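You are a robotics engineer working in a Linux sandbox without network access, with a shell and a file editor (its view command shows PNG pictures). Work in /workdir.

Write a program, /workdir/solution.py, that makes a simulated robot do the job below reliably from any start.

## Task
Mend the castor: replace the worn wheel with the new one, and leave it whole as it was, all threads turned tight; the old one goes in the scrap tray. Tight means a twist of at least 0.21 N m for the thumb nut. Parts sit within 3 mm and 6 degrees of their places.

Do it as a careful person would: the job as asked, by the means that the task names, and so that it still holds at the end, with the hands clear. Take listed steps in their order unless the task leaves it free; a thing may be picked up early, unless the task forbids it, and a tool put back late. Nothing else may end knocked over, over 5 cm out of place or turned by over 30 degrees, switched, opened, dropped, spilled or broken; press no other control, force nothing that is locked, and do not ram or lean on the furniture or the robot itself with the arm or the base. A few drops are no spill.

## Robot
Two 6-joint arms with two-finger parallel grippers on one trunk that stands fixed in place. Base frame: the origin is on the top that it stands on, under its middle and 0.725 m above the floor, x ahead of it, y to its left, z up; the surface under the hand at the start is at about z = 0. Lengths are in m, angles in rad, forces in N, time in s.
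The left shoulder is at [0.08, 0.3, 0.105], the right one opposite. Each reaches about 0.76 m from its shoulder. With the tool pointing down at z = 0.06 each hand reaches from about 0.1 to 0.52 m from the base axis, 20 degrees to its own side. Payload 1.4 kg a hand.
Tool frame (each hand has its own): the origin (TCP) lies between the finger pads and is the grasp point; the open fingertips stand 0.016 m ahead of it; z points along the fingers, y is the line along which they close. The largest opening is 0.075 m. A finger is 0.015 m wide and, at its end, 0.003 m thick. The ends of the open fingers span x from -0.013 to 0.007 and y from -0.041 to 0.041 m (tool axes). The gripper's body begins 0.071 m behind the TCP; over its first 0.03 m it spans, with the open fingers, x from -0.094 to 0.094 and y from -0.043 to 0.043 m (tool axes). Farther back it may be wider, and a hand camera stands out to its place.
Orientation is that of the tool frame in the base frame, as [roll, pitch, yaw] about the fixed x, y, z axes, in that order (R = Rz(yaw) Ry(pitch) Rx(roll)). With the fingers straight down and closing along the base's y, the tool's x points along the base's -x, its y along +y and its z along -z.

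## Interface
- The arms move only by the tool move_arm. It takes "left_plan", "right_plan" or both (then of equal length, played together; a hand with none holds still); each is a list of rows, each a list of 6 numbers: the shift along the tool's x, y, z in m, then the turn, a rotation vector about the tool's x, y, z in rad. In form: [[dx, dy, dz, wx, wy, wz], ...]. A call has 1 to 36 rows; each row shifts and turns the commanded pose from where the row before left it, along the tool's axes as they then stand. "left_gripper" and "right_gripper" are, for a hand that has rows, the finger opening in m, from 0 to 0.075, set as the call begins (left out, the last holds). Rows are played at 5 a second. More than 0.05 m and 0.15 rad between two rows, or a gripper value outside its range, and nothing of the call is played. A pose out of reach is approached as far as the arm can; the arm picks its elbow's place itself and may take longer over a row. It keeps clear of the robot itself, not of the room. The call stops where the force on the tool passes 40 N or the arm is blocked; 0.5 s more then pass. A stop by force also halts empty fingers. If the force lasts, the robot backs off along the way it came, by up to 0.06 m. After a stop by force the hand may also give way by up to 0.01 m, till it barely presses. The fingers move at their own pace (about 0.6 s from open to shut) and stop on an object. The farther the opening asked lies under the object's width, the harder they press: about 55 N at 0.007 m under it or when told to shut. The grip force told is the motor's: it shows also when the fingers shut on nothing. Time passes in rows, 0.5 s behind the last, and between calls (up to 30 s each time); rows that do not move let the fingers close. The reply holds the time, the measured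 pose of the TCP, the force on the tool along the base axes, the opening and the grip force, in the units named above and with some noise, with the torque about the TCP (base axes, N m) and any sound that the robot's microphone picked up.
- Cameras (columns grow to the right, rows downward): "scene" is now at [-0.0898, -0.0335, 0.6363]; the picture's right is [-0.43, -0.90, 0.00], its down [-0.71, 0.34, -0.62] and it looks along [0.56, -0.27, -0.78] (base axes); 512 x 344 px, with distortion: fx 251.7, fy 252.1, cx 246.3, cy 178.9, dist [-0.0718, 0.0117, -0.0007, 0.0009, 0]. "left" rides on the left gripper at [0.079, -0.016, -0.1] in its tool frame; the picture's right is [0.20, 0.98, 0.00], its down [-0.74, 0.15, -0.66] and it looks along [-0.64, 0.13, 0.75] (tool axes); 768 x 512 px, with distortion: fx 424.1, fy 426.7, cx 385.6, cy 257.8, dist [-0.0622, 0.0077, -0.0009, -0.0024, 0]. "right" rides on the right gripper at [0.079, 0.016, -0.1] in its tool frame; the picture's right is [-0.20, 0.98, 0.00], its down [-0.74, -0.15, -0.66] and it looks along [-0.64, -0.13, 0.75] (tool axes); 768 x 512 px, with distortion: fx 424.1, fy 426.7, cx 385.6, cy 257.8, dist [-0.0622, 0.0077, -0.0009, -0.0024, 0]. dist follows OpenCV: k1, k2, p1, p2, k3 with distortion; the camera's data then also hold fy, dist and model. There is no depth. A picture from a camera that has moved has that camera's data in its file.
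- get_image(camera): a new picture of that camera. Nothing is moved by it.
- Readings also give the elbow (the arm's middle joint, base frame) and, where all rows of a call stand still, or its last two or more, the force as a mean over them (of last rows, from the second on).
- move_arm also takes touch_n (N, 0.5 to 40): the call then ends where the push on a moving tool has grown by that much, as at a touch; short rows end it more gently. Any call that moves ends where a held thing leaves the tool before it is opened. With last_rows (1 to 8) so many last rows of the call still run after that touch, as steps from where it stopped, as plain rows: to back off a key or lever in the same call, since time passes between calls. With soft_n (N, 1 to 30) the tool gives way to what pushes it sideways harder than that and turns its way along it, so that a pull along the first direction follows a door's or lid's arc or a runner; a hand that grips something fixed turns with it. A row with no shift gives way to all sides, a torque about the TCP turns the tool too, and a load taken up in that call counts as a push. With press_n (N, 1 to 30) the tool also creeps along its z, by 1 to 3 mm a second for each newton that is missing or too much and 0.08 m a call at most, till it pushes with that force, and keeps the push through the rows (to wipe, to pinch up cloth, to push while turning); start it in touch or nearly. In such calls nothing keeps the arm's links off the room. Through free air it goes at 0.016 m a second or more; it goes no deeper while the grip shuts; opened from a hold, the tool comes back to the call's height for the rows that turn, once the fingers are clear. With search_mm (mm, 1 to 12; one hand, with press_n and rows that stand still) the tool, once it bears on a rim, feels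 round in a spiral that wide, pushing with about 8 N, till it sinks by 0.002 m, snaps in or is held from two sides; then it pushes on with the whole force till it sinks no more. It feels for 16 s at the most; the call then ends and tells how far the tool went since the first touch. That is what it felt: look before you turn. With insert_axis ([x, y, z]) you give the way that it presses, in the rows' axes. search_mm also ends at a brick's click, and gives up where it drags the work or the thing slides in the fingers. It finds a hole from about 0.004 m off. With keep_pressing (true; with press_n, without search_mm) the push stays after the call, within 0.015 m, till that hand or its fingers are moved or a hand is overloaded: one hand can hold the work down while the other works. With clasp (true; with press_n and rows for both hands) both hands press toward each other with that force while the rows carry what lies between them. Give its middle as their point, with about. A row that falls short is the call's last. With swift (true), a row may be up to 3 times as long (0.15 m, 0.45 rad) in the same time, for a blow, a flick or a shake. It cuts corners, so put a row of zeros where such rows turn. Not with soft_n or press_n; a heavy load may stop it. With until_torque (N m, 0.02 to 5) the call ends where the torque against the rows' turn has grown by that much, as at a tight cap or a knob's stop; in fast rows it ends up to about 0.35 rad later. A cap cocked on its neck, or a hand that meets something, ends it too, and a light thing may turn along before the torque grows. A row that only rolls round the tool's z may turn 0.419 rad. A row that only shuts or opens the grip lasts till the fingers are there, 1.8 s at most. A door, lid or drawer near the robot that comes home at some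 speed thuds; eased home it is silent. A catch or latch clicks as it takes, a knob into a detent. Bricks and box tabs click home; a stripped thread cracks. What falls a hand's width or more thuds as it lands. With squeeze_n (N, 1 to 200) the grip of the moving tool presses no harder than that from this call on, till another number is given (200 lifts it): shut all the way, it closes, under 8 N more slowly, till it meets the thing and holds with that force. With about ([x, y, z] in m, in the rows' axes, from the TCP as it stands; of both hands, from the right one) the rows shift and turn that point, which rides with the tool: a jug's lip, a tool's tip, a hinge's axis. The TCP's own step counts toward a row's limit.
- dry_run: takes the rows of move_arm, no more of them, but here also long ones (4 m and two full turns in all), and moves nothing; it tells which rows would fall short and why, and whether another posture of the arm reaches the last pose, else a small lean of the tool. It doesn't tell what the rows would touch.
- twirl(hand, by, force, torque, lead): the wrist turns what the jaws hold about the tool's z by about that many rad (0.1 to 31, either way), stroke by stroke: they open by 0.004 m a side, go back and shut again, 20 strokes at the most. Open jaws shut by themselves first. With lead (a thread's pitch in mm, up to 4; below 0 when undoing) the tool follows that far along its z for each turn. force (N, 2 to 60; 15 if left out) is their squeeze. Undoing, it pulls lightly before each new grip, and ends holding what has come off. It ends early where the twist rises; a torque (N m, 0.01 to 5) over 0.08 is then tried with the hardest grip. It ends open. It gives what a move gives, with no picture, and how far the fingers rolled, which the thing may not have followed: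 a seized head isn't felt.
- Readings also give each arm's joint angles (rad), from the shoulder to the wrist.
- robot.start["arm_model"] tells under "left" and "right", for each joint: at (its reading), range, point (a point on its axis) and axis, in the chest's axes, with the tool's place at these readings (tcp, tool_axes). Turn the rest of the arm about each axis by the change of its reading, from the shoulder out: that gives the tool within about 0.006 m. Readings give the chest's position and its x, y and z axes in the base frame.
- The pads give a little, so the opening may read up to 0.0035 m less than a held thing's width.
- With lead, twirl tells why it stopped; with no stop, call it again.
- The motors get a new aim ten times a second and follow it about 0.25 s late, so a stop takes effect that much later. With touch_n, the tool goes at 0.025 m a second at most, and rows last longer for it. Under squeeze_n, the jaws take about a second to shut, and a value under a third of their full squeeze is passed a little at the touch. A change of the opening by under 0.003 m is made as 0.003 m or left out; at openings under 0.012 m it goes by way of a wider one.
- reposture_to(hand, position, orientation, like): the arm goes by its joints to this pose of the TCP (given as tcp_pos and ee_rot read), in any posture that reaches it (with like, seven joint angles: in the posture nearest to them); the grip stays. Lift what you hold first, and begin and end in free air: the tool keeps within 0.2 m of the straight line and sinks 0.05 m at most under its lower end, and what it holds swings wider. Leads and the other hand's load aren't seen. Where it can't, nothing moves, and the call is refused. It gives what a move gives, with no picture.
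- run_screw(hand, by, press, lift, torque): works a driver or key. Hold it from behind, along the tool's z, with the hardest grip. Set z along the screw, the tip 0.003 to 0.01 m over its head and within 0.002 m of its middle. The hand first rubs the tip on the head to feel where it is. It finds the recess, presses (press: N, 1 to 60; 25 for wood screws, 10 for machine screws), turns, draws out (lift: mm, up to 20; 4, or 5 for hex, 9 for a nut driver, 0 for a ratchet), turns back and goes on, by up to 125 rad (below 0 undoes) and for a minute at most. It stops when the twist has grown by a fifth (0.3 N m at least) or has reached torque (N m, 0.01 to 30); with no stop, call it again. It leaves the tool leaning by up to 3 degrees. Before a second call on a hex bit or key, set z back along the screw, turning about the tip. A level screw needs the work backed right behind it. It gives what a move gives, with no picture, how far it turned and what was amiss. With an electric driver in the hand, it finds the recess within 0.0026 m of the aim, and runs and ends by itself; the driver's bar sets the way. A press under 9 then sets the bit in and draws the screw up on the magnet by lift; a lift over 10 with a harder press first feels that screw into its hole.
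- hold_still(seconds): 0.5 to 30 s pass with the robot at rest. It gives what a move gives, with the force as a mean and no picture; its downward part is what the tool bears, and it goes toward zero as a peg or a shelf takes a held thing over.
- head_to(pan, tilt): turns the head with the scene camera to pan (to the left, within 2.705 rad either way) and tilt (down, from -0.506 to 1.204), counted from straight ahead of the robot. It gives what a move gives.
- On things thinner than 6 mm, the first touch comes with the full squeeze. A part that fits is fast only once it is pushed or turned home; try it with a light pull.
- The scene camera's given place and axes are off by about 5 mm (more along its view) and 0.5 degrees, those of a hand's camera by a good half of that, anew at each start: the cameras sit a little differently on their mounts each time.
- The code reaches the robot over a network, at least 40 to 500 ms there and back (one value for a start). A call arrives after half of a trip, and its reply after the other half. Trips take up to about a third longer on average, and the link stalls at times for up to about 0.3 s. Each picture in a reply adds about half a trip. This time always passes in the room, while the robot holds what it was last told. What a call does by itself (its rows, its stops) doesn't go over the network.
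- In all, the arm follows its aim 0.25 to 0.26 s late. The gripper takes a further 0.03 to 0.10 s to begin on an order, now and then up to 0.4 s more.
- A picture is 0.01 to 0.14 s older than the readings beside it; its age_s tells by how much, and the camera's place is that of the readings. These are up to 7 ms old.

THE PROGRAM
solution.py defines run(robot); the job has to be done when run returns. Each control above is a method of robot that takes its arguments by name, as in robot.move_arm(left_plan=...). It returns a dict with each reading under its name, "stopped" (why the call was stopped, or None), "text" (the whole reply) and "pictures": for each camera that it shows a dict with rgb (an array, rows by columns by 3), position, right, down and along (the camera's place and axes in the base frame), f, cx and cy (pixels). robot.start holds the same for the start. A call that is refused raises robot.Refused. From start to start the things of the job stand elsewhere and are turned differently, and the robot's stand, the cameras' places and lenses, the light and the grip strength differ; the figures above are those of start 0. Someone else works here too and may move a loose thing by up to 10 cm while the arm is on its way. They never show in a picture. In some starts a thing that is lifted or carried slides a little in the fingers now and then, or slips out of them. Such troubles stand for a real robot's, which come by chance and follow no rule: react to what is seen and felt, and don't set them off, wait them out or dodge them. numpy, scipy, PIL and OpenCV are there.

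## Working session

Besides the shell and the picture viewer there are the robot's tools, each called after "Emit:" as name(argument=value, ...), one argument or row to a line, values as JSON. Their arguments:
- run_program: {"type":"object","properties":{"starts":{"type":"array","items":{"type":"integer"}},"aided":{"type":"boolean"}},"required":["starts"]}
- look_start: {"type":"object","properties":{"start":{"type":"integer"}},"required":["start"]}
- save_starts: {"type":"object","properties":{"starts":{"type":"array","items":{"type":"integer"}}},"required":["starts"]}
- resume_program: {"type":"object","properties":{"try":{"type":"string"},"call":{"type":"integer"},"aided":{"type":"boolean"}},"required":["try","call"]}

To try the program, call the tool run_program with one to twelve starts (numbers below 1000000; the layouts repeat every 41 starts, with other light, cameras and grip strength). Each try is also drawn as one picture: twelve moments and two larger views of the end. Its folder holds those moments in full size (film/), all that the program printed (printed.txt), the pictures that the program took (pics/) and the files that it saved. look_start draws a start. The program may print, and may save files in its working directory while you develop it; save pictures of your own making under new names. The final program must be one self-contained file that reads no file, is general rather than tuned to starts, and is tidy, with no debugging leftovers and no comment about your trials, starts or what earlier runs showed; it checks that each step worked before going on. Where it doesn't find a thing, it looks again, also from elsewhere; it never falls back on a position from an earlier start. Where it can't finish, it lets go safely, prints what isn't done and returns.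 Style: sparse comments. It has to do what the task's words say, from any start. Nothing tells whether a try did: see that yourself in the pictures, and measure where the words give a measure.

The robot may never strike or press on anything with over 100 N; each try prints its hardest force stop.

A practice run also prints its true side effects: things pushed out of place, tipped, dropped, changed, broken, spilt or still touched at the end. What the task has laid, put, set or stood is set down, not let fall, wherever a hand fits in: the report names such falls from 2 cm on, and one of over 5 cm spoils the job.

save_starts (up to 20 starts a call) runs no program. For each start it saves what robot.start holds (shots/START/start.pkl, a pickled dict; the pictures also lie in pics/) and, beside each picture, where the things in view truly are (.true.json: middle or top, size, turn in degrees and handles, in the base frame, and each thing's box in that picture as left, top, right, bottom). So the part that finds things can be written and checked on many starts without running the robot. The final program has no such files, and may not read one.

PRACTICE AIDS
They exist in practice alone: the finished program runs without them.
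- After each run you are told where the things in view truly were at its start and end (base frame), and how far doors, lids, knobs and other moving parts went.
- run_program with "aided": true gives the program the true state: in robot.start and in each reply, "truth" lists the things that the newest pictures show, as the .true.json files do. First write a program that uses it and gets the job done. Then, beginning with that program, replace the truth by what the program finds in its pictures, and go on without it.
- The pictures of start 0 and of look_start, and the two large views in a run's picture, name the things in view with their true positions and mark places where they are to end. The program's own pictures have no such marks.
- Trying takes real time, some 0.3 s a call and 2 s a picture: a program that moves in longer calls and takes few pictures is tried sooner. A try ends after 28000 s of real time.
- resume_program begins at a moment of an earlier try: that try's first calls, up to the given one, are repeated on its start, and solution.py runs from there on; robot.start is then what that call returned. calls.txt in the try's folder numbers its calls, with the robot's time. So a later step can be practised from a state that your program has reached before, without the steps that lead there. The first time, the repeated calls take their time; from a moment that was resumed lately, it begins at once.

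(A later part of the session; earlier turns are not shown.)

```bash
cd /workdir && awk '/DROP axle/,0' runs/060_start206/log.txt | cut -c1-160 | head -28; echo =======; grep -nE "cap|SHOVE|!" runs/060_start222/log.txt | grep -v "^[0-9]*:L" | cut -c1-170 | head -90
```

```text
@ DROP axle nut step 14 [ 44.2  46.9 152.8]
Trying again: the axle nut slipped out of the fingers.
RECOVER axle nut
SAVED r83 1128.8
     truth thumb nut [  0. -89. 111.] 33.0 0
     truth thumb nut [ 69. 102.  16.] 79.0 0
  lift None -> [ 23.4  23.3 200.4] F [-3.   3.4 -2.7]
L83 l t1135 sc 0.76/547 inn [-0.9 -1.1  0.2] 0.1 tcp [ -5.4   4.4 179.8]
  proud axle nut None 0.21/23
L84 l t1138 sc 0.79/649 inn [-0.6 -0.2  0.9] 0.2 tcp [ -4.6  54.9 179.2]
  loc   axle nut NOT FOUND
  search   axle nut 0.49/71 at [   4.2 -326.1   71.5] ax [-0.16  0.2  -0.97] hd 95.8
L85 r t1174 sc 0.87/115 inn [0.8 0.3 0.3] 0.3 tcp [ -27.9 -326.2  179.5]
  loc   axle nut 0.36/48 at [  13.  -303.6   68.4] ax [-0.84 -0.55 -0.01] hd 33.3
L86 l t1183 sc 0.76/615 inn [0.4 0.2 0.1] 0.1 tcp [ 10.2  34.1 179.4]
  search   axle nut 0.51/83 at [  33.9 -298.7   62.7] ax [ 0.27 -0.83 -0.48] hd 112.3
L87 r t1220 sc 0.78/137 inn [ 0.6 -0.4  0.5] 0.3 tcp [   2.4 -302.6  180.3]
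  loc   axle nut NOT FOUND
L88 l t1229 sc 0.77/498 inn [-1.9 -0.6  2.6] 0.8 tcp [  6.7 156.8 180.3]
  search   axle nut 0.36/50 at [23.1  8.3 69.7] ax [0.6  0.24 0.76] hd 206.8
L89 l t1255 sc 0.78/641 inn [ 0.3 -0.8 -0.7] 0.7 tcp [ -5.3  40.7 180.1]
  loc   axle nut 0.37/39 at [ 2.  29.2 70.8] ax [0.63 0.22 0.75] hd 205.7
L90 r t1265 sc 0.69/599 inn [-1.  -0.4  1.5] 0.2 tcp [   1.4 -172.3  180.5]
  search   axle nut 0.58/39 at [151.8  98.6  16. ] ax [ 0.72  0.67 -0.14] hd 223.1
L91 l t1302 sc 0.85/107 inn [ 2.1  2.1 -0.2] 0.2 tcp [112.3 119.2 180.2]
  loc   axle nut 0.70/86 at [155.6  99.6  13.2] ax [ 0.19  0.98 -0.03] hd 259.3
     truth thumb nut [  0. -89. 111.] 33.0 0
     truth thumb nut [157. 103.  14.] 171.0 90
=======
13:STEP 0 remove cap t73 real 121 cpu 20
16:PLAN cap right lean 12.0 at [  0.   0. 119.] yaw 0.0
21:   ! None ['heard: pop']
24:@ DROP cap step 0 [  0.9   0.9 148.1]
25:Trying again: the cap slipped out of the fingers.
26:RECOVER cap
28:     truth yellow axle cap [  0.   0. 126.] -90.0 1
31:  proud cap None 0.22/6
33:  loc   cap NOT FOUND
34:  search   cap 0.43/14 at [-111.   146.3    8.9] ax [-0.01  0.    1.  ] hd 90.0
36:  loc   cap 0.35/11 at [-107.6  172.5   18.3] ax [-1.    0.04 -0.06] hd -2.1
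38:  search   cap 0.43/12 at [162.1  30.1   8.8] ax [0. 0. 1.] hd 90.0
40:  loc   cap 0.36/12 at [166.7  31.6   8.7] ax [0. 0. 1.] hd 90.0
42:  search   cap NOT FOUND
44:  search   cap 0.81/48 at [-207.9  380.1    9.1] ax [1.   0.01 0.  ] hd 180.6
46:  loc   cap NOT FOUND
48:  search   cap 0.44/17 at [147.5 238.9   9.4] ax [-1.    0.07 -0.07] hd -3.8
50:  loc   cap 0.37/14 at [166.7 236.5   9.7] ax [-1.    0.06 -0.05] hd -3.4
52:  search   cap 0.42/18 at [  62.7 -120.6  119.7] ax [ 0.51 -0.78 -0.36] hd 123.5
54:  loc   cap 0.36/17 at [  68.4 -117.8  117.3] ax [ 0.5  -0.82 -0.27] hd 121.7
56:  search   cap 0.48/15 at [-104.2  388.9   10.3] ax [-0.98 -0.06 -0.17] hd 3.2
58:  loc   cap 0.38/42 at [-99.4 375.8   8.8] ax [-1.   -0.01  0.03] hd 0.6
60:  search   cap 0.46/17 at [-19.2 -21.6  74.3] ax [-0.51  0.76  0.4 ] hd -55.7
62:  loc   cap NOT FOUND
64:  search   cap 0.39/17 at [-114.5  234.6    9.5] ax [ 0.04 -1.   -0.03] hd 92.1
66:  loc   cap 0.35/32 at [-105.4  218.9   14.4] ax [-0.93 -0.04 -0.37] hd 4.8
68:  search   cap NOT FOUND
70:  search   cap NOT FOUND
72:  search   cap NOT FOUND
74:  search   cap 0.40/8 at [-105.7  205.4    9.4] ax [-1.   -0.01 -0.07] hd 0.6
76:  loc   cap 0.42/35 at [-104.7  187.7   13.3] ax [-0.95 -0.01 -0.31] hd 2.9
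78:  search   cap 0.36/11 at [ 147.6 -201.9   -0.3] ax [0. 0. 1.] hd 90.0
80:  loc   cap 0.45/16 at [ 151.3 -183.     8.4] ax [-0.03  1.    0.04] hd -88.5
82:  search   cap NOT FOUND
84:  search   cap 0.35/24 at [-70.1 602.4  15.1] ax [ 0.02  0.11 -0.99] hd 89.9
86:  loc   cap 0.69/35 at [-64.9 598.2  13.2] ax [ 0.12 -0.94 -0.33] hd 101.4
87:     truth yellow axle cap [11. 27. 31.] 157.0 180
88:     truth yellow axle cap [11. 27. 31.] 157.0 180
102:   ! None ['heard: thud']
202:STEP 9 gather cap t1094 real 1392 cpu 360
204:     truth yellow axle cap [11. 27. 31.] 157.0 180
218:   ! None ['heard: thud']
345:   ! stopped in row 13 (right hand): the torque grew by the amount asked; the commanded pose is now the measured one []
346:   ! stopped in row 10 (right hand): the torque grew by the amount asked; the commanded pose is now the measured one []
376:   ! stopped in row 12 (right hand): the torque grew by the amount asked; the commanded pose is now the measured one []
377:   ! stopped in row 7 (right hand): the torque grew by the amount asked; the commanded pose is now the measured one []
383:STEP 15 install cap t1899 real 2224 cpu 430
386:PLAN cap left lean RIGHTING 39.0 roll 109.4 left 36.4 at [-64.9 598.2  13.2] yaw 45.7
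388:  loc   cap 0.49/38 at [-59.6 603.2   8.4] ax [ 0.98  0.18 -0.01] hd 190.1
391:PLAN cap left lean RIGHTING -21.8 roll -90.8 left -29.9 at [-59.6 603.2   8.4] yaw -41.3
393:  loc   cap NOT FOUND
394:  search   cap 0.59/17 at [-59.4 593.4   9.7] ax [-1.    0.02 -0.08] hd -1.0
396:  loc   cap 0.68/46 at [-95.2 610.5  10. ] ax [-1.   0.  -0.1] hd -0.1
399:PLAN cap left lean RIGHTING 39.0 roll 95.6 left 22.6 at [-95.2 610.5  10. ] yaw -57.9
401:  loc   cap NOT FOUND
402:  search   cap NOT FOUND
404:  loc   cap 0.70/47 at [-110.1  609.6   10. ] ax [-0.99  0.   -0.13] hd 0.0
407:PLAN cap left lean RIGHTING 39.0 roll 97.2 left 24.2 at [-110.1  609.6   10. ] yaw -60.3
408:SHOVE cap left gap 6 lean 0.0 from [-120.   588.7    3.2] by [ 27.4 102.4   0. ]
410:  loc   cap 0.68/46 at [-112.9  602.1    5.6] ax [0.   0.99 0.13] hd -89.8
413:  loc   cap 0.38/41 at [-101.   703.6    6.5] ax [-0.99  0.01 -0.11] hd -0.7
414:  search   cap NOT FOUND
416:  search   cap 0.66/47 at [-139.7  599.8    7. ] ax [0.   0.77 0.64] hd 269.9
418:  loc   cap 0.71/47 at [-131.6  606.8   12.6] ax [-0.99  0.   -0.16] hd -1.2
419:     truth yellow axle cap [11. 27. 31.] 157.0 180
422:PLAN cap left lean RIGHTING 39.0 roll 99.4 left 26.4 at [-131.6  606.8   12.6] yaw -64.3
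424:  loc   cap 0.46/24 at [-106.5  603.7   11.2] ax [ 0.49 -0.87 -0.05] hd 119.1
427:PLAN cap left lean RIGHTING 39.0 roll 92.8 left 19.8 at [-106.5  603.7   11.2] yaw 60.1
429:  loc   cap 0.39/13 at [-113.8  637.4   18.1] ax [ 0.06 -0.91 -0.42] hd 93.1
432:PLAN cap left lean RIGHTING 39.0 roll 114.8 left 41.8 at [-113.8  637.4   18.1] yaw 30.2
434:  loc   cap 0.40/21 at [-126.8  650.3   21.6] ax [-0.11 -0.94 -0.33] hd 84.0
437:PLAN cap left lean RIGHTING 39.0 roll 109.4 left 36.4 at [-126.8  650.3   21.6] yaw 16.4
438:SHOVE cap left gap 6 lean 0.0 from [-124.6  625.2   12.2] by [  0. 106.   0.]
440:  loc   cap 0.43/16 at [-116.6  628.    15.7] ax [0.07 0.92 0.39] hd 266.5
442:  loc   cap 0.64/19 at [-128.5  596.6   16.2] ax [0.   0.95 0.3 ] hd -89.9
443:     truth yellow axle cap [11. 27. 31.] 157.0 180
446:PLAN cap left lean RIGHTING -21.8 roll -72.5 left -11.7 at [-128.5  596.6   16.2] yaw 27.5
448:  loc   cap 0.60/44 at [-126.2  597.5   15.6] ax [0.   0.99 0.16] hd 269.8
450:  loc   cap 0.42/29 at [-112.8  597.4   15.2] ax [0.   0.99 0.17] hd 269.8
453:PLAN cap left lean RIGHTING -21.8 roll -80.1 left -19.3 at [-112.8  597.4   15.2] yaw 30.2
455:  loc   cap 0.79/48 at [-95.3 597.7  14.3] ax [0.   0.99 0.16] hd 269.9
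457:Trying again: the cap could not be gripped.
458:RECOVER cap
460:     truth yellow axle cap [11. 27. 31.] 157.0 180
463:  proud cap None 0.14/6
465:  loc   cap 0.73/46 at [-120.2  598.1   12.1] ax [0.   0.93 0.37] hd -89.6
466:     truth yellow axle cap [11. 27. 31.] 157.0 180
468:PLAN cap left lean RIGHTING -21.8 roll -68.5 left -7.7 at [-120.2  598.1   12.1] yaw 28.8
470:  loc   cap 0.53/42 at [-119.3  598.1   11.2] ax [0.01 0.99 0.15] hd 269.6
472:  loc   cap 0.39/33 at [-117.3  596.4   11.4] ax [0.02 0.99 0.16] hd 269.0
```

```bash
cd /workdir && ls && wc -l sol/*.py && cat dev/clean.sh dev/mk.sh
```

```text
dev
mont.py
pics
runs
shots
sol
sol_v1
sol_v2
sol_v3
sol_v4
sol_v5
sol_v6
sol_v7
sol_v8
solution.py
solution_039.py
solution_052.py
solution_v7.py
solution_v8.py
start0
summ.py
  376 sol/a.py
  251 sol/b.py
  217 sol/c.py
  234 sol/d.py
  739 sol/e.py
 1817 total
#!/bin/bash
cd /workdir; cat sol/a.py sol/b.py sol/c.py sol/d.py sol/e.py | grep -v -e 'if TRACE:' -e '# DEV$' > solution.py; python3 -m pyflakes solution.py 2>/dev/null; python3 -c "import ast;ast.parse(open('solution.py').read())"; awk 'length>115{print FILENAME": "FNR": "length}' solution.py; wc -l solution.py
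#!/bin/bash
cd /workdir; cat sol/a.py sol/b.py sol/c.py sol/d.py sol/e.py "$@" > solution.py; python3 -c "import ast;ast.parse(open('solution.py').read())"
```

```bash
cd /workdir && cat sol/a.py
```

```text
"""Replace the wheel of a castor that lies in its holder, axle upright.

Edge models of the castor and its parts are fitted to the hand cameras' pictures. The fits tell where
the parts are and also correct the arms' joint readings. Models are drawn in mm, all else is in m.
"""
from functools import lru_cache
from itertools import islice, product

import cv2
import numpy as np
from scipy.ndimage import maximum_filter
from scipy.spatial import ConvexHull
from scipy.spatial.transform import Rotation

X, Y, Z = np.eye(3)
DOWN = np.diag([-1.0, 1.0, -1.0])
STILL = [0.0] * 6
FIXED = 0, 0
DEG = np.pi / 180
PADS = np.array([-0.0005, 0, 0.0105])
TIPS = np.array([-0.0005, 0, 0.0155])
BOARD = 0.0086


class Trouble(Exception):
    """A step that did not work."""


class Lost(Trouble):
    """A thing is not in sight anywhere."""


class Slipped(Trouble):
    """The part has left the fingers."""


# ---------------------------------------------------------------- geometry

def unit(v):
    v = np.asarray(v, float)
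    return v / np.maximum(np.linalg.norm(v, axis=-1, keepdims=True), 1e-12)


def rot(v):
    return Rotation.from_rotvec(v).as_matrix()


def log(R):
    return Rotation.from_matrix(R).as_rotvec()


def pose(R=np.eye(3), p=(0, 0, 0)):
    T = np.eye(4)
    T[:3, :3], T[:3, 3] = R, p
    return T


def inv(T):
    return pose(T[:3, :3].T, -T[:3, :3].T @ T[:3, 3])


def apply(T, points):
    return np.asarray(points) @ T[:3, :3].T + T[:3, 3]


def moved(T, shift):
    return pose(T[:3, :3], T[:3, 3] + shift)


def twist(x, centre):
    R = rot(x[3:])
    return pose(R, centre - R @ centre + x[:3])


def nearest_rotation(columns):
    u, _, v = np.linalg.svd(np.array(columns, float).T)
    return u @ v


def turn_between(a, b):
    axis = np.cross(a, b)
    return rot(unit(axis) * np.arctan2(np.linalg.norm(axis), np.dot(a, b)))


def bearing(v):
    return np.arctan2(v[1], v[0])


def wrap(angle, period=2 * np.pi):
    return (angle + period / 2) % period - period / 2


def tilt(T):
    return np.arccos(min(1.0, abs(T[2, 2])))


def roll(T):
    return np.arctan2(T[2, 1], T[2, 2])


def apart(a, b):
    return np.linalg.norm((np.asarray(a) - b)[..., :2], axis=-1)


# ---------------------------------------------------------------- pictures and edge models

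def faint(image):
    """The slope at which an edge counts half: lower in the dark."""
    return np.clip(0.02 * image.mean(-1), 2, 4)


class Picture:
    def __init__(self, data):
        self.rgb = np.asarray(data['rgb'])
        self.size = np.array(self.rgb.shape[1::-1])
        self.pose = pose(nearest_rotation([data['right'], data['down'], data['along']]), data['position'])
        self.f = np.array([data['f'], data.get('fy', data['f'])])
        self.c = np.array([data['cx'], data['cy']])
        self.dist = np.array(data.get('dist', np.zeros(5)), float)
        self.image = cv2.GaussianBlur(np.sqrt(self.rgb.astype(np.float32) + 12) * 16, (0, 0), 0.8)
        self.maps = None

    def project(self, points):
        x, y = np.clip(points[..., :2] / np.maximum(points[..., 2:], 1e-3), -1.7, 1.7).T
        k1, k2, p1, p2, k3 = self.dist
        r = x * x + y * y
        g = 1 + r * (k1 + r * (k2 + r * k3))
        bent = [x * g + 2 * p1 * x * y + p2 * (r + 2 * x * x), y * g + p1 * (r + 2 * y * y) + 2 * p2 * x * y]
        return np.array(bent).T * self.f + self.c

    def ray(self, uv):
        flat = ((np.asarray(uv, float) - self.c) / self.f).reshape(1, 1, 2)
        return unit([*cv2.undistortPoints(flat, np.eye(3), self.dist).ravel(), 1])

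    def shows(self, points):
        uv = self.project(points)
        return (points[..., 2] > 0.02) & ((uv > 3) & (uv < self.size - 4)).all(-1)

    def sample(self, uv):
        uv = uv.astype(np.float32)
        return cv2.remap(self.image, uv[..., 0], uv[..., 1], cv2.INTER_LINEAR,
                         borderMode=cv2.BORDER_REPLICATE)

    def edge_maps(self):
        """How much each pixel looks like an edge, for twelve directions."""
        if self.maps is None:
            smooth = cv2.GaussianBlur(self.image, (0, 0), 0.8)
            gx, gy = cv2.Sobel(smooth, -1, 1, 0) / 8, cv2.Sobel(smooth, -1, 0, 1) / 8
            xx, xy, yy = (a.sum(2) for a in (gx * gx, gx * gy, gy * gy))
            size = np.sqrt(xx + yy)
            weight, maps = size / (size + faint(smooth)), []
            for c, s in zip(np.cos(np.arange(12) * np.pi / 12), np.sin(np.arange(12) * np.pi / 12)):
                share = (c * c * xx + 2 * c * s * xy + s * s * yy) / (size * size + 1e-6)
                maps.append(cv2.GaussianBlur((share ** 6 - 0.226) * weight, (0, 0), 1.6))
            self.maps = np.array(maps, np.float32)
        return self.maps


class Shape:
    """Samples along the edges of a rigid thing, and convex solids that hide what is behind it.

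    A sample holds: place, tangent, the normals of its two faces, rounding, and for a pole its side."""

    def __init__(self, step=2.5):
        self.step, self.edges, self.solids = step, np.zeros((0, 14)), []

    def add(self, other, shift):
        edges = other.edges.copy()
        edges[:, :3] += shift
        self.edges = np.vstack([self.edges, edges])
        self.solids += [np.c_[s[:, :3], s[:, 3] + s[:, :3] @ shift] for s in other.solids]

    def edge(self, points, tangent, n1, n2, radius=0, side=0):
        one = np.ones((len(points), 1))
        columns = [points / 1e3, unit(tangent), unit(n1), unit(n2), radius / 1e3, side]
        self.edges = np.vstack([self.edges, np.hstack([c * one for c in columns])])

    def line(self, a, b, n1=Z, n2=Z, radius=0, side=0, step=None):
        a, b = np.array(a, float), np.array(b, float)
        n = max(1, round(np.linalg.norm(b - a) / (step or self.step)))
        self.edge(a + np.outer((np.arange(n) + 0.5) / n, b - a), b - a, n1, n2, radius, side)

    def ring(self, r, z, n1=(0, 1), n2=(0, 1), at=(0, 0), radius=0, arc=(0, 2 * np.pi)):
        n = max(2, round((arc[1] - arc[0]) * max(r, 5) / self.step))
        a = arc[0] + (np.arange(n) + 0.5) / n * (arc[1] - arc[0])
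        out = np.c_[np.cos(a), np.sin(a), 0 * a]
        self.edge(out * r + [*at, z], np.cross(Z, out), out * n1[0] + Z * n1[1], out * n2[0] + Z * n2[1],
                  radius)

    def solid(self, points):
        planes = np.unique(np.round(ConvexHull(np.array(points, float)).equations, 5), axis=0)
        self.solids.append(planes * [1, 1, 1, -1e-3])

    def block(self, low, high):
        self.solid([(x, y, z) for x in (low[0], high[0]) for y in (low[1], high[1])
                    for z in (low[2], high[2])])

    def sector(self, profile, angles=np.arange(12) * np.pi / 6, at=(0, 0)):
        self.solid([(at[0] + r * np.cos(a), at[1] + r * np.sin(a), z) for a in angles for r, z in profile])

    def pole(self, r, z0, z1, at=(0, 0)):
        for side in (-1, 1):
            self.line([*at, z0], [*at, z1], X, X, r, side)
        self.sector([(r, z0), (r, z1)], at=at)

    def box(self, low, high, r):
        low, high, axes = np.array(low, float), np.array(high, float), np.eye(3)
        for a, b, c in ((0, 1, 2), (1, 2, 0), (2, 0, 1)):
            for sb, sc in ((-1, -1), (-1, 1), (1, -1), (1, 1)):
                start = np.where(axes[b] * sb + axes[c] * sc > 0, high - r, low + r)
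                self.line(start, start + axes[a] * (high - low - 2 * r), axes[b] * sb, axes[c] * sc, r)
        self.block(low + 0.45 * r, high - 0.45 * r)

    def slab(self, x, y0, y1, z0, z1, corner, r):
        """A plate with round corners and edges."""
        centres = [(x - corner, y1 - corner), (corner - x, y1 - corner),
                   (corner - x, y0 + corner), (x - corner, y0 + corner)]
        for z, n in ((z0 + r, -1), (z1 - r, 1)):
            for k, out in enumerate((X, Y, -X, -Y)):
                a, b = (np.r_[c, z] + out * (corner - r) for c in (centres[k - 1], centres[k]))
                self.line(a, b, out, n * Z, r)
                self.ring(corner - r, z, (1, 0), (0, n), centres[k], r, (k * np.pi / 2, (k + 1) * np.pi / 2))
        self.solid([(cx + (corner - r / 2) * dx, cy + (corner - r / 2) * dy, z) for cx, cy in centres
                    for dx, dy in ((1, 0), (0, 1), (-1, 0), (0, -1)) for z in (z0 + r / 2, z1 - r / 2)])

    def seen(self, T):
        """Points and tangents in the camera's frame, and weights: 0 for edges that face away."""
        c, t, n1, n2, r, side = np.split(self.edges, [3, 6, 9, 12, 13], axis=1)
        eye = inv(T)[:3, 3] - c
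        eye -= (eye * t).sum(1, keepdims=True) * t
        sine = np.clip(r / np.linalg.norm(eye, axis=1, keepdims=True), 0, 0.9)
        eye, middle = unit(eye), unit(n1 + n2)
        f1, f2 = ((eye * n).sum(1, keepdims=True) > 0 for n in (n1, n2))
        out = np.cross(t, eye)
        out *= np.where(side != 0, side, np.sign((out * middle).sum(1, keepdims=True)))
        crease = f1 & f2 & (side == 0)
        points = c + r * np.where(crease, middle, out * np.sqrt(1 - sine ** 2) + eye * sine)
        weight = (f1 | f2 | (side != 0)) * np.where(crease & (r > 0), 0.15, 1)
        return apply(T, points), t @ T[:3, :3].T, weight[:, 0]

    def holds(self, T, points, margin):
        local = apply(inv(T), points)
        return any((local @ planes[:, :3].T < planes[:, 3] + margin).all(1).any() for planes in self.solids)

    def hides(self, T, points, grow):
        eye = inv(T)[:3, 3]
        rays = apply(inv(T), points) - eye
        hidden = np.zeros(len(points), bool)
        for planes in self.solids:
            slope = rays @ planes[:, :3].T
            t = (planes[:, 3] + grow - planes[:, :3] @ eye) / np.where(slope == 0, 1e-12, slope)
            hidden |= np.where(slope < 0, t, 0).max(1) < np.minimum(np.where(slope >= 0, t, 1).min(1), 1)
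        return hidden


class Fit:
    """hits counts the samples that met an edge; score is their share, least its lowest in any direction."""

    def __init__(self, T, cov, hits=0.0, score=0.0, least=0.0):
        self.pose, self.cov, self.hits, self.score, self.least = T, cov, hits, score, least
        self.merit = hits * score


def visible(pic, shape, T, screens):
    points, _, weight = shape.seen(T)
    index = np.flatnonzero((weight > 0) & pic.shows(points))
    for screen, place, grow in [(shape, T, -0.0004), *screens]:
        index = index[~screen.hides(place, points[index], grow)]
    return index


def outline(pic, points, tangents):
    """Pixels, normals and foreshortening of edge samples."""
    uv = pic.project(points)
    step = pic.project(points + 1e-4 * tangents) - uv
    length = np.linalg.norm(step, axis=1) * points[:, 2] / (1e-4 * pic.f[0])
    return uv, unit(step[:, ::-1] * [-1, 1]), np.minimum(length, 1)


def nearest_edges(pic, uv, normal, spread):
    """The likeliest edge pixel along each normal, and its strength from 0 to 1."""
    reach = np.ceil(2 * spread + 0.5)
    steps = np.arange(-reach - 1.5, reach + 1.51, 0.5)
    across = uv[:, None] + steps[:, None] * normal[:, None]
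    along = (normal[:, ::-1] * [1, -1])[:, None]
    profile = np.mean([pic.sample(across + k * along) for k in (-2.4, -1.2, 0, 1.2, 2.4)], axis=0)
    slope = np.linalg.norm(profile[:, 2:] - profile[:, :-2], axis=2)
    a, b, c = slope[:, :-2], slope[:, 1:-1], slope[:, 2:]
    offset = steps[2:-2] + np.clip(0.25 * (a - c) / np.minimum(a - 2 * b + c, -1e-6), -0.5, 0.5)
    strength = np.where((b >= a) & (b > c), b * b / (b * b + faint(profile[:, 2:-2]) ** 2), 0)
    merit = strength * np.sqrt(b) * np.exp(-0.5 * (offset / (1.3 * spread)) ** 2)
    best = np.arange(len(uv)), merit.argmax(1)
    return uv + normal * offset[best][:, None], strength[best]


def refine(pic, shape, T, screens, centre, slack, prior=None, axes=None, widest=6):
    """Fit a pose to the edges. slack is the prior's spread along and about the axes, at the centre."""
    prior = T if prior is None else prior
    basis = np.kron(np.eye(2), prior[:3, :3] if axes is None else axes)
    stiffness = basis @ np.diag(1 / np.square(slack)) @ basis.T
    for stage, spread in enumerate(s for s in (6, 4, 2.5, 1.5, 1.2, 1) if s <= widest):
        if stage in (0, 2):
            index = visible(pic, shape, T, screens)
        if len(index) < 6:
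            return Fit(T, np.linalg.inv(stiffness))
        points, tangents, weight = (a[index] for a in shape.seen(T))
        uv, normal, length = outline(pic, points, tangents)
        weight = weight * length
        goal, strength = nearest_edges(pic, uv, normal, spread)
        for _ in range(3):
            c, uv = apply(T, centre), pic.project(points)
            g = np.stack([((pic.project(points + 1e-6 * e) - uv) * normal).sum(1) for e in (X, Y, Z)], 1)
            J = np.hstack([g, np.cross(points - c, g)]) / 1e-6
            miss = ((goal - uv) * normal).sum(1)
            w = weight * strength / (1 + (miss / (0.6 * spread)) ** 2) ** 2 / (0.8 * spread) ** 2
            pull = np.r_[apply(prior, centre) - c, log(prior[:3, :3] @ T[:3, :3].T)]
            H = J.T @ (J * w[:, None]) + stiffness
            change = twist(np.linalg.solve(H, J.T @ (w * miss) + stiffness @ pull), c)
            T, points = change @ T, apply(change, points)
    met = weight * strength * np.exp(-0.5 * (miss / 0.8) ** 2)
    facing = np.cos(bearing(normal.T) - np.arange(8)[:, None] * np.pi / 8) ** 8
    least = (facing @ met / (facing @ weight + 0.5)).min()
    return Fit(T, np.linalg.inv(H), met.sum(), met.sum() / weight.sum(), least)


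def slide(pic, shape, T, screens, centre, reach, turns=(0,), scales=(1,), sides=1):
    """Shift, turn and scale the outline in the picture. Gives (merit, pose) for the best matches.

    The edges are sorted by direction into so many sides, of which the worst counts."""
    index = visible(pic, shape, T, screens)
    if len(index) < 12:
        return []
    points, tangents, weight = (a[index[::len(index) // 350 + 1]] for a in shape.seen(T))
    c, maps, found = apply(T, centre), pic.edge_maps(), []
    shifts = np.arange(-reach, reach + 1, 2)
    for turn in turns:
        for scale in scales:
            change = twist(np.r_[c * (1 / scale - 1), unit(c) * turn], c)
            uv, normal, length = outline(pic, apply(change, points), tangents @ change[:3, :3].T)
            bins = np.round(bearing(normal.T) * 12 / np.pi).astype(int) % 12
            merit = np.zeros((sides, len(shifts), len(shifts)), np.float32)
            for k, (u, v), w in zip(bins, np.round(uv).astype(int) - reach, weight * length):
                i, j = max(0, (1 - v) // 2), max(0, (1 - u) // 2)
                patch = maps[k, v + 2 * i:max(0, v + 2 * reach + 1):2, u + 2 * j:max(0, u + 2 * reach + 1):2]
                merit[k * sides // 12, i:i + patch.shape[0], j:j + patch.shape[1]] += w * patch
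            totals = np.bincount(bins * sides // 12, weight * length, sides) + 1
            merit = (merit / totals[:, None, None]).min(0)
            peaks = (merit == cv2.dilate(merit, np.ones((5, 5)))) & (merit > 0.6 * merit.max())
            found += [(merit[i, j], shifts[[j, i]], change) for i, j in zip(*np.nonzero(peaks))]
    best = []
    for merit, shift, change in sorted(found, key=lambda f: -f[0])[:60]:
        if len(best) < 3 and all(np.hypot(*(shift - b[1])) > 5 for b in best):
            swing = turn_between(unit(c), pic.ray(pic.project(c) + shift))
            best.append((merit, shift, pose(swing) @ change @ T))
    return [(merit, place) for merit, _, place in best]


def scan(pic, shape, T, screens, centre, axes, spans):
    """Try a grid of shifts along the axes and turns about them, each span as (step, count either way).

    Gives the best few poses."""
    index = visible(pic, shape, T, screens)
    if len(index) < 12:
        return []
    points, tangents, weight = (a[index[::len(index) // 150 + 1]] for a in shape.seen(T))
    _, normal, length = outline(pic, points, tangents)
    bins, c = np.round(bearing(normal.T) * 12 / np.pi).astype(int) % 12, apply(T, centre)
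    grid = np.meshgrid(*(step * np.arange(-count, count + 1) for step, count in spans), indexing='ij')
    moves = np.stack(grid, -1).reshape(-1, 2, 3) @ axes.T
    tried = points + moves[:, :1] + np.cross(moves[:, 1:], points - c)
    u, v = np.clip(np.round(pic.project(tried.astype(np.float32))), 0, pic.size - 1).astype(int).T
    merit = ((weight * length) @ pic.edge_maps()[bins[:, None], v, u]).reshape(grid[0].shape)
    peaks = np.flatnonzero(merit == maximum_filter(merit, 5))
    return [twist(moves[k].ravel(), c) @ T for k in peaks[np.argsort(-merit.ravel()[peaks])[:4]]]
```

```bash
cd /workdir && cat sol/b.py sol/c.py
```

```text
# ---------------------------------------------------------------- the things
# The castor's frame: origin on the table under the axle, z up, the holder toward -y.
# A part's frame: origin in the middle of its underside.

def fork_shape():
    s = Shape()
    s.box([-50.2, -165.1, 8.2], [50.2, 39.5, 24.1], 3.7)
    s.box([-23.8, -155.9, 18], [23.8, -128.4, 76.9], 2.5)
    s.box([-19.3, -106.1, 31.4], [19.3, -72.1, 93.6], 2.3)
    s.slab(17.3, -105, 17, 24, 32.6, 10, 1)
    s.ring(11, 37.2, (1, 0), (0, 1))
    s.pole(6, 38, 92)
    for y, top in ((0, 127.6), (-88, 118.7)):
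        s.pole(4, 94, top - 1, (0, y))
        s.ring(3, top, (1, 1), (0, 1), (0, y))
    mat = [(-91.1, -456, 8.6), (130.9, -456, 8.6), (130.9, 456, 8.6), (-91.1, 456, 8.6)]
    for k in range(4):
        s.line(mat[k - 1], mat[k], step=8)
    return s


def wheel_shape():
    s = Shape()
    s.ring(18, 44, (1, 0), (0, 1))
    s.pole(18, 30, 44)
    s.ring(12.95, 44)
    s.ring(6.3, 44)
    s.ring(43.85, 35, (-1, 0), (0, 1))
    s.ring(51, 36)
    s.ring(58, 35, (0.15, 1), (1, 0.6))
    s.ring(61.4, 29.4, (1, 0.6), (1, 0), radius=0.3)
    s.ring(61.4, 14.6, (1, 0), (1, -0.6), radius=0.3)
    s.sector([(18, 0), (46, 15), (46, 29), (18, 30)])
    tyre = [(45.5, 9), (45.5, 35), (57.5, 34.5), (61, 29), (61, 15), (57.5, 9.5)]
    for k in range(16):
        s.sector(tyre, np.array([k, k + 1]) * np.pi / 8)
    return s


def bush_shape(bore, *steps):
    """Each step: radius, bottom and top, from the top one down."""
    s = Shape(1.5)
    s.ring(steps[0][0], steps[0][2], (1, 0), (0, 1))
    s.ring(bore, steps[0][2])
    s.ring(bore, 0, (0, -1), (0, -1))
    for r, bottom, top in steps:
        s.ring(r, bottom, (1, 0), (0, -1))
        s.pole(r, bottom, top)
    return s


def cap_shape():
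    s = Shape(1.5)
    s.ring(3.85, 0, (0, -1), (0, -1))
    s.ring(9.05, 0, (1, 0), (0, -1))
    s.ring(9.05, 11.7, (1, 0), (1, 1.5), radius=0.01)
    s.pole(9.05, 0, 11.7)
    s.sector([(9, 11), (5, 14.5)])
    return s


def plate_shape():
    s = Shape()
    s.slab(16.9, -60.9, 60.9, 0, 10, 9.8, 1.1)
    for y in (-44, 44):
        s.ring(4.4, 9.6, at=(0, y))
    return s


def tray_shape():
    s = Shape(1.5)
    for k, out in enumerate((X, Y, -X, -Y)):
        along = np.cross(Z, out)
        s.line(83.2 * out - 71 * along + 26.5 * Z, 83.2 * out + 71 * along + 26.5 * Z, step=5)
        s.ring(12.2, 26.5, at=71 * (out + along)[:2], arc=(k * np.pi / 2, (k + 1) * np.pi / 2))
        s.solid([r * out + t * along + z * Z for r in (79, 83) for t in (-79, 79) for z in (0, 26)])
    return s


def finger_outline(gap):
    s = Shape(1.8)
    for side in (-1, 1):
        corners = np.array([(-39.76, 0, -30), (-6.9, 0, 15.06), (5.77, 0, 15.31), (5.77, 2.81, 15.31),
                            (6.78, 7.03, -12.83), (7.26, 21.56, -48.82)])
        corners[:, 1] = side * (gap * 500 + corners[:, 1])
        for a, b in zip(corners, corners[1:]):
            s.line(a + 0.7 * unit(b - a), b - 0.7 * unit(b - a), X, X)
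    return s


def hand_shape(gap):
    s = Shape()
    sections = [(-7, 6, 2.9, 15.5), (-27.5, 7, 7.1, -13), (-54, 7.5, 22, -49), (-54, 7.5, 23, -75)]
    for side in (-1, 1):
        for pair in zip(sections, sections[1:]):
            s.solid([(x, side * (gap * 500 + y), z) for far, near, thick, z in pair
                     for x in (far, near) for y in (0, thick)])
    s.block([-60, -70, -90], [9, 70, -57])
    return s


@lru_cache
def hand_points(gap):
    """Points over the hand's outside, for keeping it clear of things."""
    z = np.arange(15.5, -71, -6.5)
    far = np.interp(-z, [-15.5, 4, 15, 26, 35, 41, 45, 50], [-7, -20, -30, -40, -50, -60, -70, -95])
    thick = np.interp(-z, [-15.5, 13, 49], [3, 7, 23])
    fingers = [(x, side * (gap * 500 + y), h) for h, f, t in zip(z, far, thick) for side in (-1, 1)
               for x in np.linspace(f, 7, 3 + int(-f / 14)) for y in (0, t)]
    body = [(x, y, -71) for x in np.linspace(-94, 100, 20) for y in np.linspace(-48, 48, 10)]
    return np.array(fingers + body) / 1e3


class Thing:
    """Something that lies on the table. turns: the turns about its axis that look different.

    A fit's rating must pass likely to be followed, and certain to be believed after a search."""
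    likely, certain, sides = 0.45, 0.55, 1

    def __init__(self, name, shape, radius, height, turns=(0,)):
        self.name, self.shape, self.turns = name, shape, np.array(turns) * DEG
        self.radius, self.height = radius / 1e3, height / 1e3
        self.middle = Z * self.height / 2
        self.pose, self.seated = None, False
        self.fit = None  # DEV

    def depth(self, T):
        """How far it reaches below its middle."""
        return self.radius * np.sin(tilt(T)) + self.height / 2 * np.cos(tilt(T))

    def foot(self, T):
        return apply(T, self.middle) - Z * self.depth(T)

    def resting(self, R):
        """Its pose in this attitude, over the ground under its middle."""
        return pose(R, Z * self.depth(R) - R @ self.middle)

    def stances(self):
        """Groups of ways it may lie, likeliest first, each with the heights it may lie at."""
        return [([pose(rot(Z * turn)) for turn in self.turns], [0])]

    def slack(self, T):
        return 0.02, 0.02, 0.003, 0.03, 0.03, 0.2

    def settled(self, T):
        return T

    def rating(self, pic, fit):
        return fit.score

    def askew(self, T):
        return False


class Tray(Thing):
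    def slack(self, T):
        return 0.02, 0.02, 0.002, 0.01, 0.01, 0.2

    def settled(self, T):
        return standing([*T[:2, 3], BOARD], bearing(T[:3, 1]))


class Part(Thing):
    """A part of the castor. tips: how high over its underside the fingertips grip it."""
    asides = [0]

    def __init__(self, name, shape, radius, height, width, seat, tips, squeeze, turns=(0,)):
        super().__init__(name, shape, radius, height, turns)
        self.width, self.tips, self.squeeze = width / 1e3, tips / 1e3, squeeze
        self.seat = np.array(seat) / 1e3
        self.free = 0.1187 if seat[1] < -80 else 0.1276
        self.entry = 0.093 if seat[2] < 90 else 0.1187 if seat[1] else self.free
        self.gap = self.width + 0.016
        self.seated, self.proud = True, 0
        self.offset = self.gripped = self.lean = None
        self.lifted = False

    def hold(self, lean, pads=None):
        """The part's pose in the tool's frame, for a grip that leans outward about the closing line."""
        R = rot(Z * np.pi / 2) @ rot(-Y * lean) @ DOWN
        if pads is None:
            pads = Z * (self.tips + 0.005 + 0.0064 * abs(np.sin(lean)))
        return inv(pose(R, pads - R @ PADS))

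    def hover(self, T):
        """How far the fingertips must rise from the grip to be clear of it."""
        return 2 * self.depth(T) - self.tips + 0.012


class SmallPart(Part):
    """A round part that may land any way up, and on top of other things."""
    likely, certain, sides, steepest = 0.35, 0.62, 3, 180

    def tipped(self, *angles):
        return [self.resting(rot(Z * heading) @ rot(X * angle * DEG)) for angle in angles if angle <= self.steepest
                for heading in np.linspace(0, 2 * np.pi, max(1, round(12 * np.sin(angle * DEG))), False)]

    def stances(self):
        return [(self.tipped(0, 180), [0]), (self.tipped(90), [0]),
                (self.tipped(0, 30, 60, 90, 120, 150, 180), [0, 0.024, 0.045, 0.066, 0.104])]

    def slack(self, T):
        tipping = 0.2 if self.askew(T) else 0.03
        return 0.02, 0.02, 0.008 if self.foot(T)[2] > 0.018 else 0.003, tipping, tipping, 0.2

    def rating(self, pic, fit):
        return fit.least

    def askew(self, T):
        return T[2, 2] < np.cos(15 * DEG) or self.foot(T)[2] > 0.018

    def hold_askew(self, T, lean):
        """The grip on it as it lies at T, for a hand that leans so far from the upright."""
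        return self.hold(lean - roll(T), apply(inv(T), self.foot(T) + Z * max(self.depth(T), 0.0095)))


class Cap(SmallPart):
    def rating(self, pic, fit):
        inside = pic.project(apply(fit.pose, 0.7 * self.shape.edges[:, :3] + 0.3 * self.middle))
        u, v = np.clip(inside, 0, pic.size - 1).astype(int).T
        r, g, b = pic.rgb[v, u].T
        yellow = (b < 0.6 * g) & (g > 0.45 * r)
        fit.yellow = yellow.mean(), np.median(b / (g + 1.)), np.median(g / (r + 1.))  # DEV
        return fit.least + 0.2 if yellow.mean() > 0.4 else 0


class Plate(Part):
    """Where there is no room to grip its middle, it is first moved by one end."""
    asides = [0, -0.03, 0.03, -0.048, 0.048]

    def rating(self, pic, fit):
        return min(fit.score, fit.least + 0.2)


class Wheel(Part):
    likely = 0.58

    def __init__(self, name):
        super().__init__(name, wheel_shape(), 62, 44, 36, (0, 0, 37), 32, 45)

    def depth(self, T):
        return self.height / 2

    def stances(self):
        tilts = [rot(rot(Z * a) @ X * 14 * DEG) for a in np.arange(8) * np.pi / 4]
        return super().stances() + [([self.resting(R) for R in tilts], [0])]

    def slack(self, T):
        return 0.02, 0.02, 0.005, 0.15, 0.15, 0.2


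# ---------------------------------------------------------------- the arms

def heading_of(T):
    """Where a downward tool faces: away from its camera."""
    return bearing(T[:3, 1]) - np.pi / 2


def standing(point, heading):
    """The pose of an upright part whose y axis has this heading."""
    return pose(rot(Z * (heading - np.pi / 2)), point)


class Arm:
    """Kinematics, a running estimate of the readings' errors, and moves to true poses."""
    JOINTS = [0, 1, 3, 4, 5, 6]
    PLAY = np.array([0.2, 0.1, 0.1, 0.15, 0.2, 0.25]) * DEG

    def __init__(self, job, name):
        self.job, self.name = job, name
        model, chest = job.now['arm_model'][name], np.array(job.now['chest position'])
        self.rest, self.limits = np.array(model['at'])[self.JOINTS], np.array(model['range'])[self.JOINTS]
        self.limits[2, 0] = 0.7  # a straighter elbow reads its own friction as a large force
        self.pivots = np.array(model['point'])[self.JOINTS] + chest
        self.axes = unit(np.array(model['axis'])[self.JOINTS])
        self.home = pose(nearest_rotation(model['tool_axes']), model['tcp'] + chest)
        # joint offsets, shift of the base, and joint play that holds only near where it was seen
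        self.error = np.zeros(15)
        self.cov = np.diag(np.r_[np.array([2, 0.7, 0.7, 3, 3, 4]) * DEG, [0.012] * 3, self.PLAY] ** 2)
        self.seen_at = None
        self.mount = self.fit = None
        self.load = None
        self.snapped = False
        self.descent = []
        self.aim = self.reading()

    def forward(self, q):
        T, axes, pivots = np.eye(4), [], []
        for axis, pivot, angle in zip(self.axes, self.pivots, q - self.rest):
            axes.append(T[:3, :3] @ axis)
            pivots.append(apply(T, pivot))
            T = T @ twist(np.r_[0, 0, 0, axis * angle], pivot)
        T = T @ self.home
        return T, np.hstack([np.cross(axes, T[:3, 3] - pivots), axes]).T

    def inverse(self, goal, q):
        for _ in range(30):
            T, J = self.forward(q)
            miss = np.r_[goal[:3, 3] - T[:3, 3], log(goal[:3, :3] @ T[:3, :3].T)]
            if np.abs(miss).max() < 2e-5:
                return q
            step = np.linalg.solve(J.T @ J + 1e-5 * np.eye(6), J.T @ miss)
            q = q + step * min(1, 0.4 / np.abs(step).max())
        return None

    def sense(self, what):
        return np.array(self.job.now[f'{self.name}_{what}'])

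    def reading(self):
        return pose(Rotation.from_euler('xyz', self.sense('ee_rot')).as_matrix(), self.sense('tcp_pos'))

    def joints(self):
        told = self.sense('joint angles')[self.JOINTS]
        q = self.inverse(self.reading(), told)
        return told if q is None else q

    def play_kept(self, q):
        return np.zeros(6) if self.seen_at is None else np.exp(-np.abs(q - self.seen_at) / 0.15)

    def at(self):
        """Where the tool truly is."""
        q = self.joints()
        return moved(self.forward(q + self.error[:6] + self.error[9:] * self.play_kept(q))[0], self.error[6:9])

    def solve(self, goal):
        """The joint readings at which the tool truly has this pose."""
        q = self.rest.copy()
        azimuth = self.azimuth(goal[:3, 3])
        q[0], q[5] = azimuth * self.axes[0, 2], wrap(heading_of(goal) - azimuth) * self.axes[5, 2]
        q = self.inverse(moved(goal, -self.error[6:9]), q)
        if q is None:
            return None
        q = q - self.error[:6]
        return q - self.error[9:] * self.play_kept(q)

    def learn(self, seen, noise):
        q = self.joints()
        kept = self.play_kept(q)
        fade = np.r_[np.ones(9), kept]
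        before = self.error = self.error * fade
        drift = np.r_[[0] * 6, [1e-8] * 3, self.PLAY ** 2 * (1.25 - kept ** 2)]
        self.cov = self.cov * np.outer(fade, fade) + np.diag(drift)
        self.seen_at = q
        for _ in range(2):
            T, J = self.forward(q + self.error[:6] + self.error[9:])
            H = np.hstack([J, np.eye(6)[:, :3], J])
            miss = np.r_[seen[:3, 3] - T[:3, 3] - self.error[6:9], log(seen[:3, :3] @ T[:3, :3].T)]
            gain = self.cov @ H.T @ np.linalg.inv(H @ self.cov @ H.T + noise)
            self.error = before + gain @ (miss + H @ (self.error - before))
        self.cov = self.cov - gain @ H @ self.cov

    def allow_for_sag(self):
        self.cov[:6, :6] += np.eye(6) * (0.4 * DEG) ** 2

    def azimuth(self, point):
        return bearing(point - self.pivots[0])

    def reaches(self, *goals, margin=0.015):
        for goal in goals:
            q = self.solve(goal)
            if q is None or np.minimum(q - self.limits[:, 0], self.limits[:, 1] - q).min() < margin:
                return False
        return True

    def within_limits(self, q):
        """These joint angles with the wrist short of its ends, and the TCP kept in its place."""
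        over = q - np.clip(q, self.limits[:, 0] + 0.01, self.limits[:, 1] - 0.01)
        J = self.forward(q)[1][:3]
        return q - over + np.r_[np.linalg.solve(J[:, :3], J @ over), 0, 0, 0]

    def leaning(self, goal, pivot=None):
        """This pose, leaned outward as far as the wrist needs."""
        pivot = apply(goal, PADS) if pivot is None else pivot
        across = rot(Z * self.azimuth(pivot)) @ Y
        for lean in np.r_[0:8, 8:60:2] * DEG:
            T = twist(np.r_[0, 0, 0, -lean * across], pivot) @ goal
            if self.reaches(T):
                return T
        raise Trouble(f'the {self.name} arm cannot reach {np.round(goal[:3, 3], 2)}')

    def overlook(self, point, distance, yaw=0):
        """A pose that points at this place from above."""
        R = rot(Z * (self.azimuth(point) + yaw)) @ DOWN
        return self.leaning(pose(R, point + Z * distance), point if apart(point, self.pivots[0]) > 0.22 else None)

    def play(self, rows, gap=None, **options):
        """Gives why the rows were not played to their end, or None."""
        if gap is not None:
            options[self.name + '_gripper'] = float(gap)
        for first in range(0, len(rows), 36):
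            some = rows[first:first + 36]
            reply = self.job.now = self.job.robot.move_arm(**{self.name + '_plan': some}, **options)
            self.snapped |= 'snap' in reply['text'].partition('heard')[2].partition('\n')[0]
            stop = reply['stopped'] or next((key for key in reply if 'reach' in key), None)
            for row in some:
                self.aim = self.aim @ pose(rot(row[3:]), row[:3])
            if stop:
                self.aim = self.reading()
            if self.load and self.lost():
                raise Slipped(f'the {self.load.name} slipped out of the fingers')
            if stop:
                return stop
        return None

    def must(self, stop):
        if stop:
            raise Trouble(f'the {self.name} arm was stopped: {stop}')

    def rows_through(self, path):
        rows, T = [], self.aim
        for goal in path:
            step = inv(T) @ goal
            rows.append([*np.round(step[:3, 3], 4).tolist(), *np.round(log(step[:3, :3]), 3).tolist()])
            T = T @ pose(rot(rows[-1][3:]), rows[-1][:3])
        return rows

    def go(self, *goals, step=0.04, turn=0.14, trim=False, **options):
        """Move through true poses. With trim, the present lag behind the aim is made up for."""
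        q = self.inverse(self.aim, self.joints())
        q = self.joints() if q is None else q
        lag = q - self.joints() if trim else 0
        path = [self.aim]
        for goal in goals:
            end = self.solve(goal)
            if end is None:
                raise Trouble(f'the {self.name} arm cannot reach {np.round(goal[:3, 3], 2)}')
            end, count, excess = self.within_limits(end + lag), 1, 2
            while excess > 1:
                leg = [self.forward(q + (end - q) * (k + 1) / count)[0] for k in range(count)]
                hops = [inv(a) @ b for a, b in zip(path[-1:] + leg, leg)]
                excess = max(max(np.linalg.norm(h[:3, 3]) / step, np.linalg.norm(log(h[:3, :3])) / turn)
                             for h in hops)
                count = max(count + 1, int(count * excess))
            path, q = path + leg, end
        return self.play(self.rows_through(path[1:]), **options)

    def settle(self, goal, tolerance=0.001):
        """Go down to this pose and make up for the lag. False if the hand lands on something."""
        push = max(0, self.sense('wrist_force')[2])
        for k in range(3):
            stop = self.go(goal, step=0.004, trim=k > 0)
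            miss = (self.at() - goal)[:3, 3]
            if stop or miss[2] > 0.002 and self.sense('wrist_force')[2] > push + 10:
                return False
            if np.abs(miss).max() < tolerance:
                break
        return True

    def grip(self, part, squeeze, over=0.003):
        """Shut the fingers. Tells whether they hold something as wide as this part."""
        for _ in range(3):
            self.play([STILL] * 2, 0, squeeze_n=squeeze)
            if self.sense('finger_gap') < part.width + 0.001:
                break
        return -0.005 < self.sense('finger_gap') - part.width < over

    def open(self, gap):
        self.load = None
        self.play([STILL], gap)

    def lost(self):
        return self.sense('finger_gap') < self.load.width - 0.007

    def holding(self):
        """Where the held part is."""
        return self.at() @ self.load.offset
```

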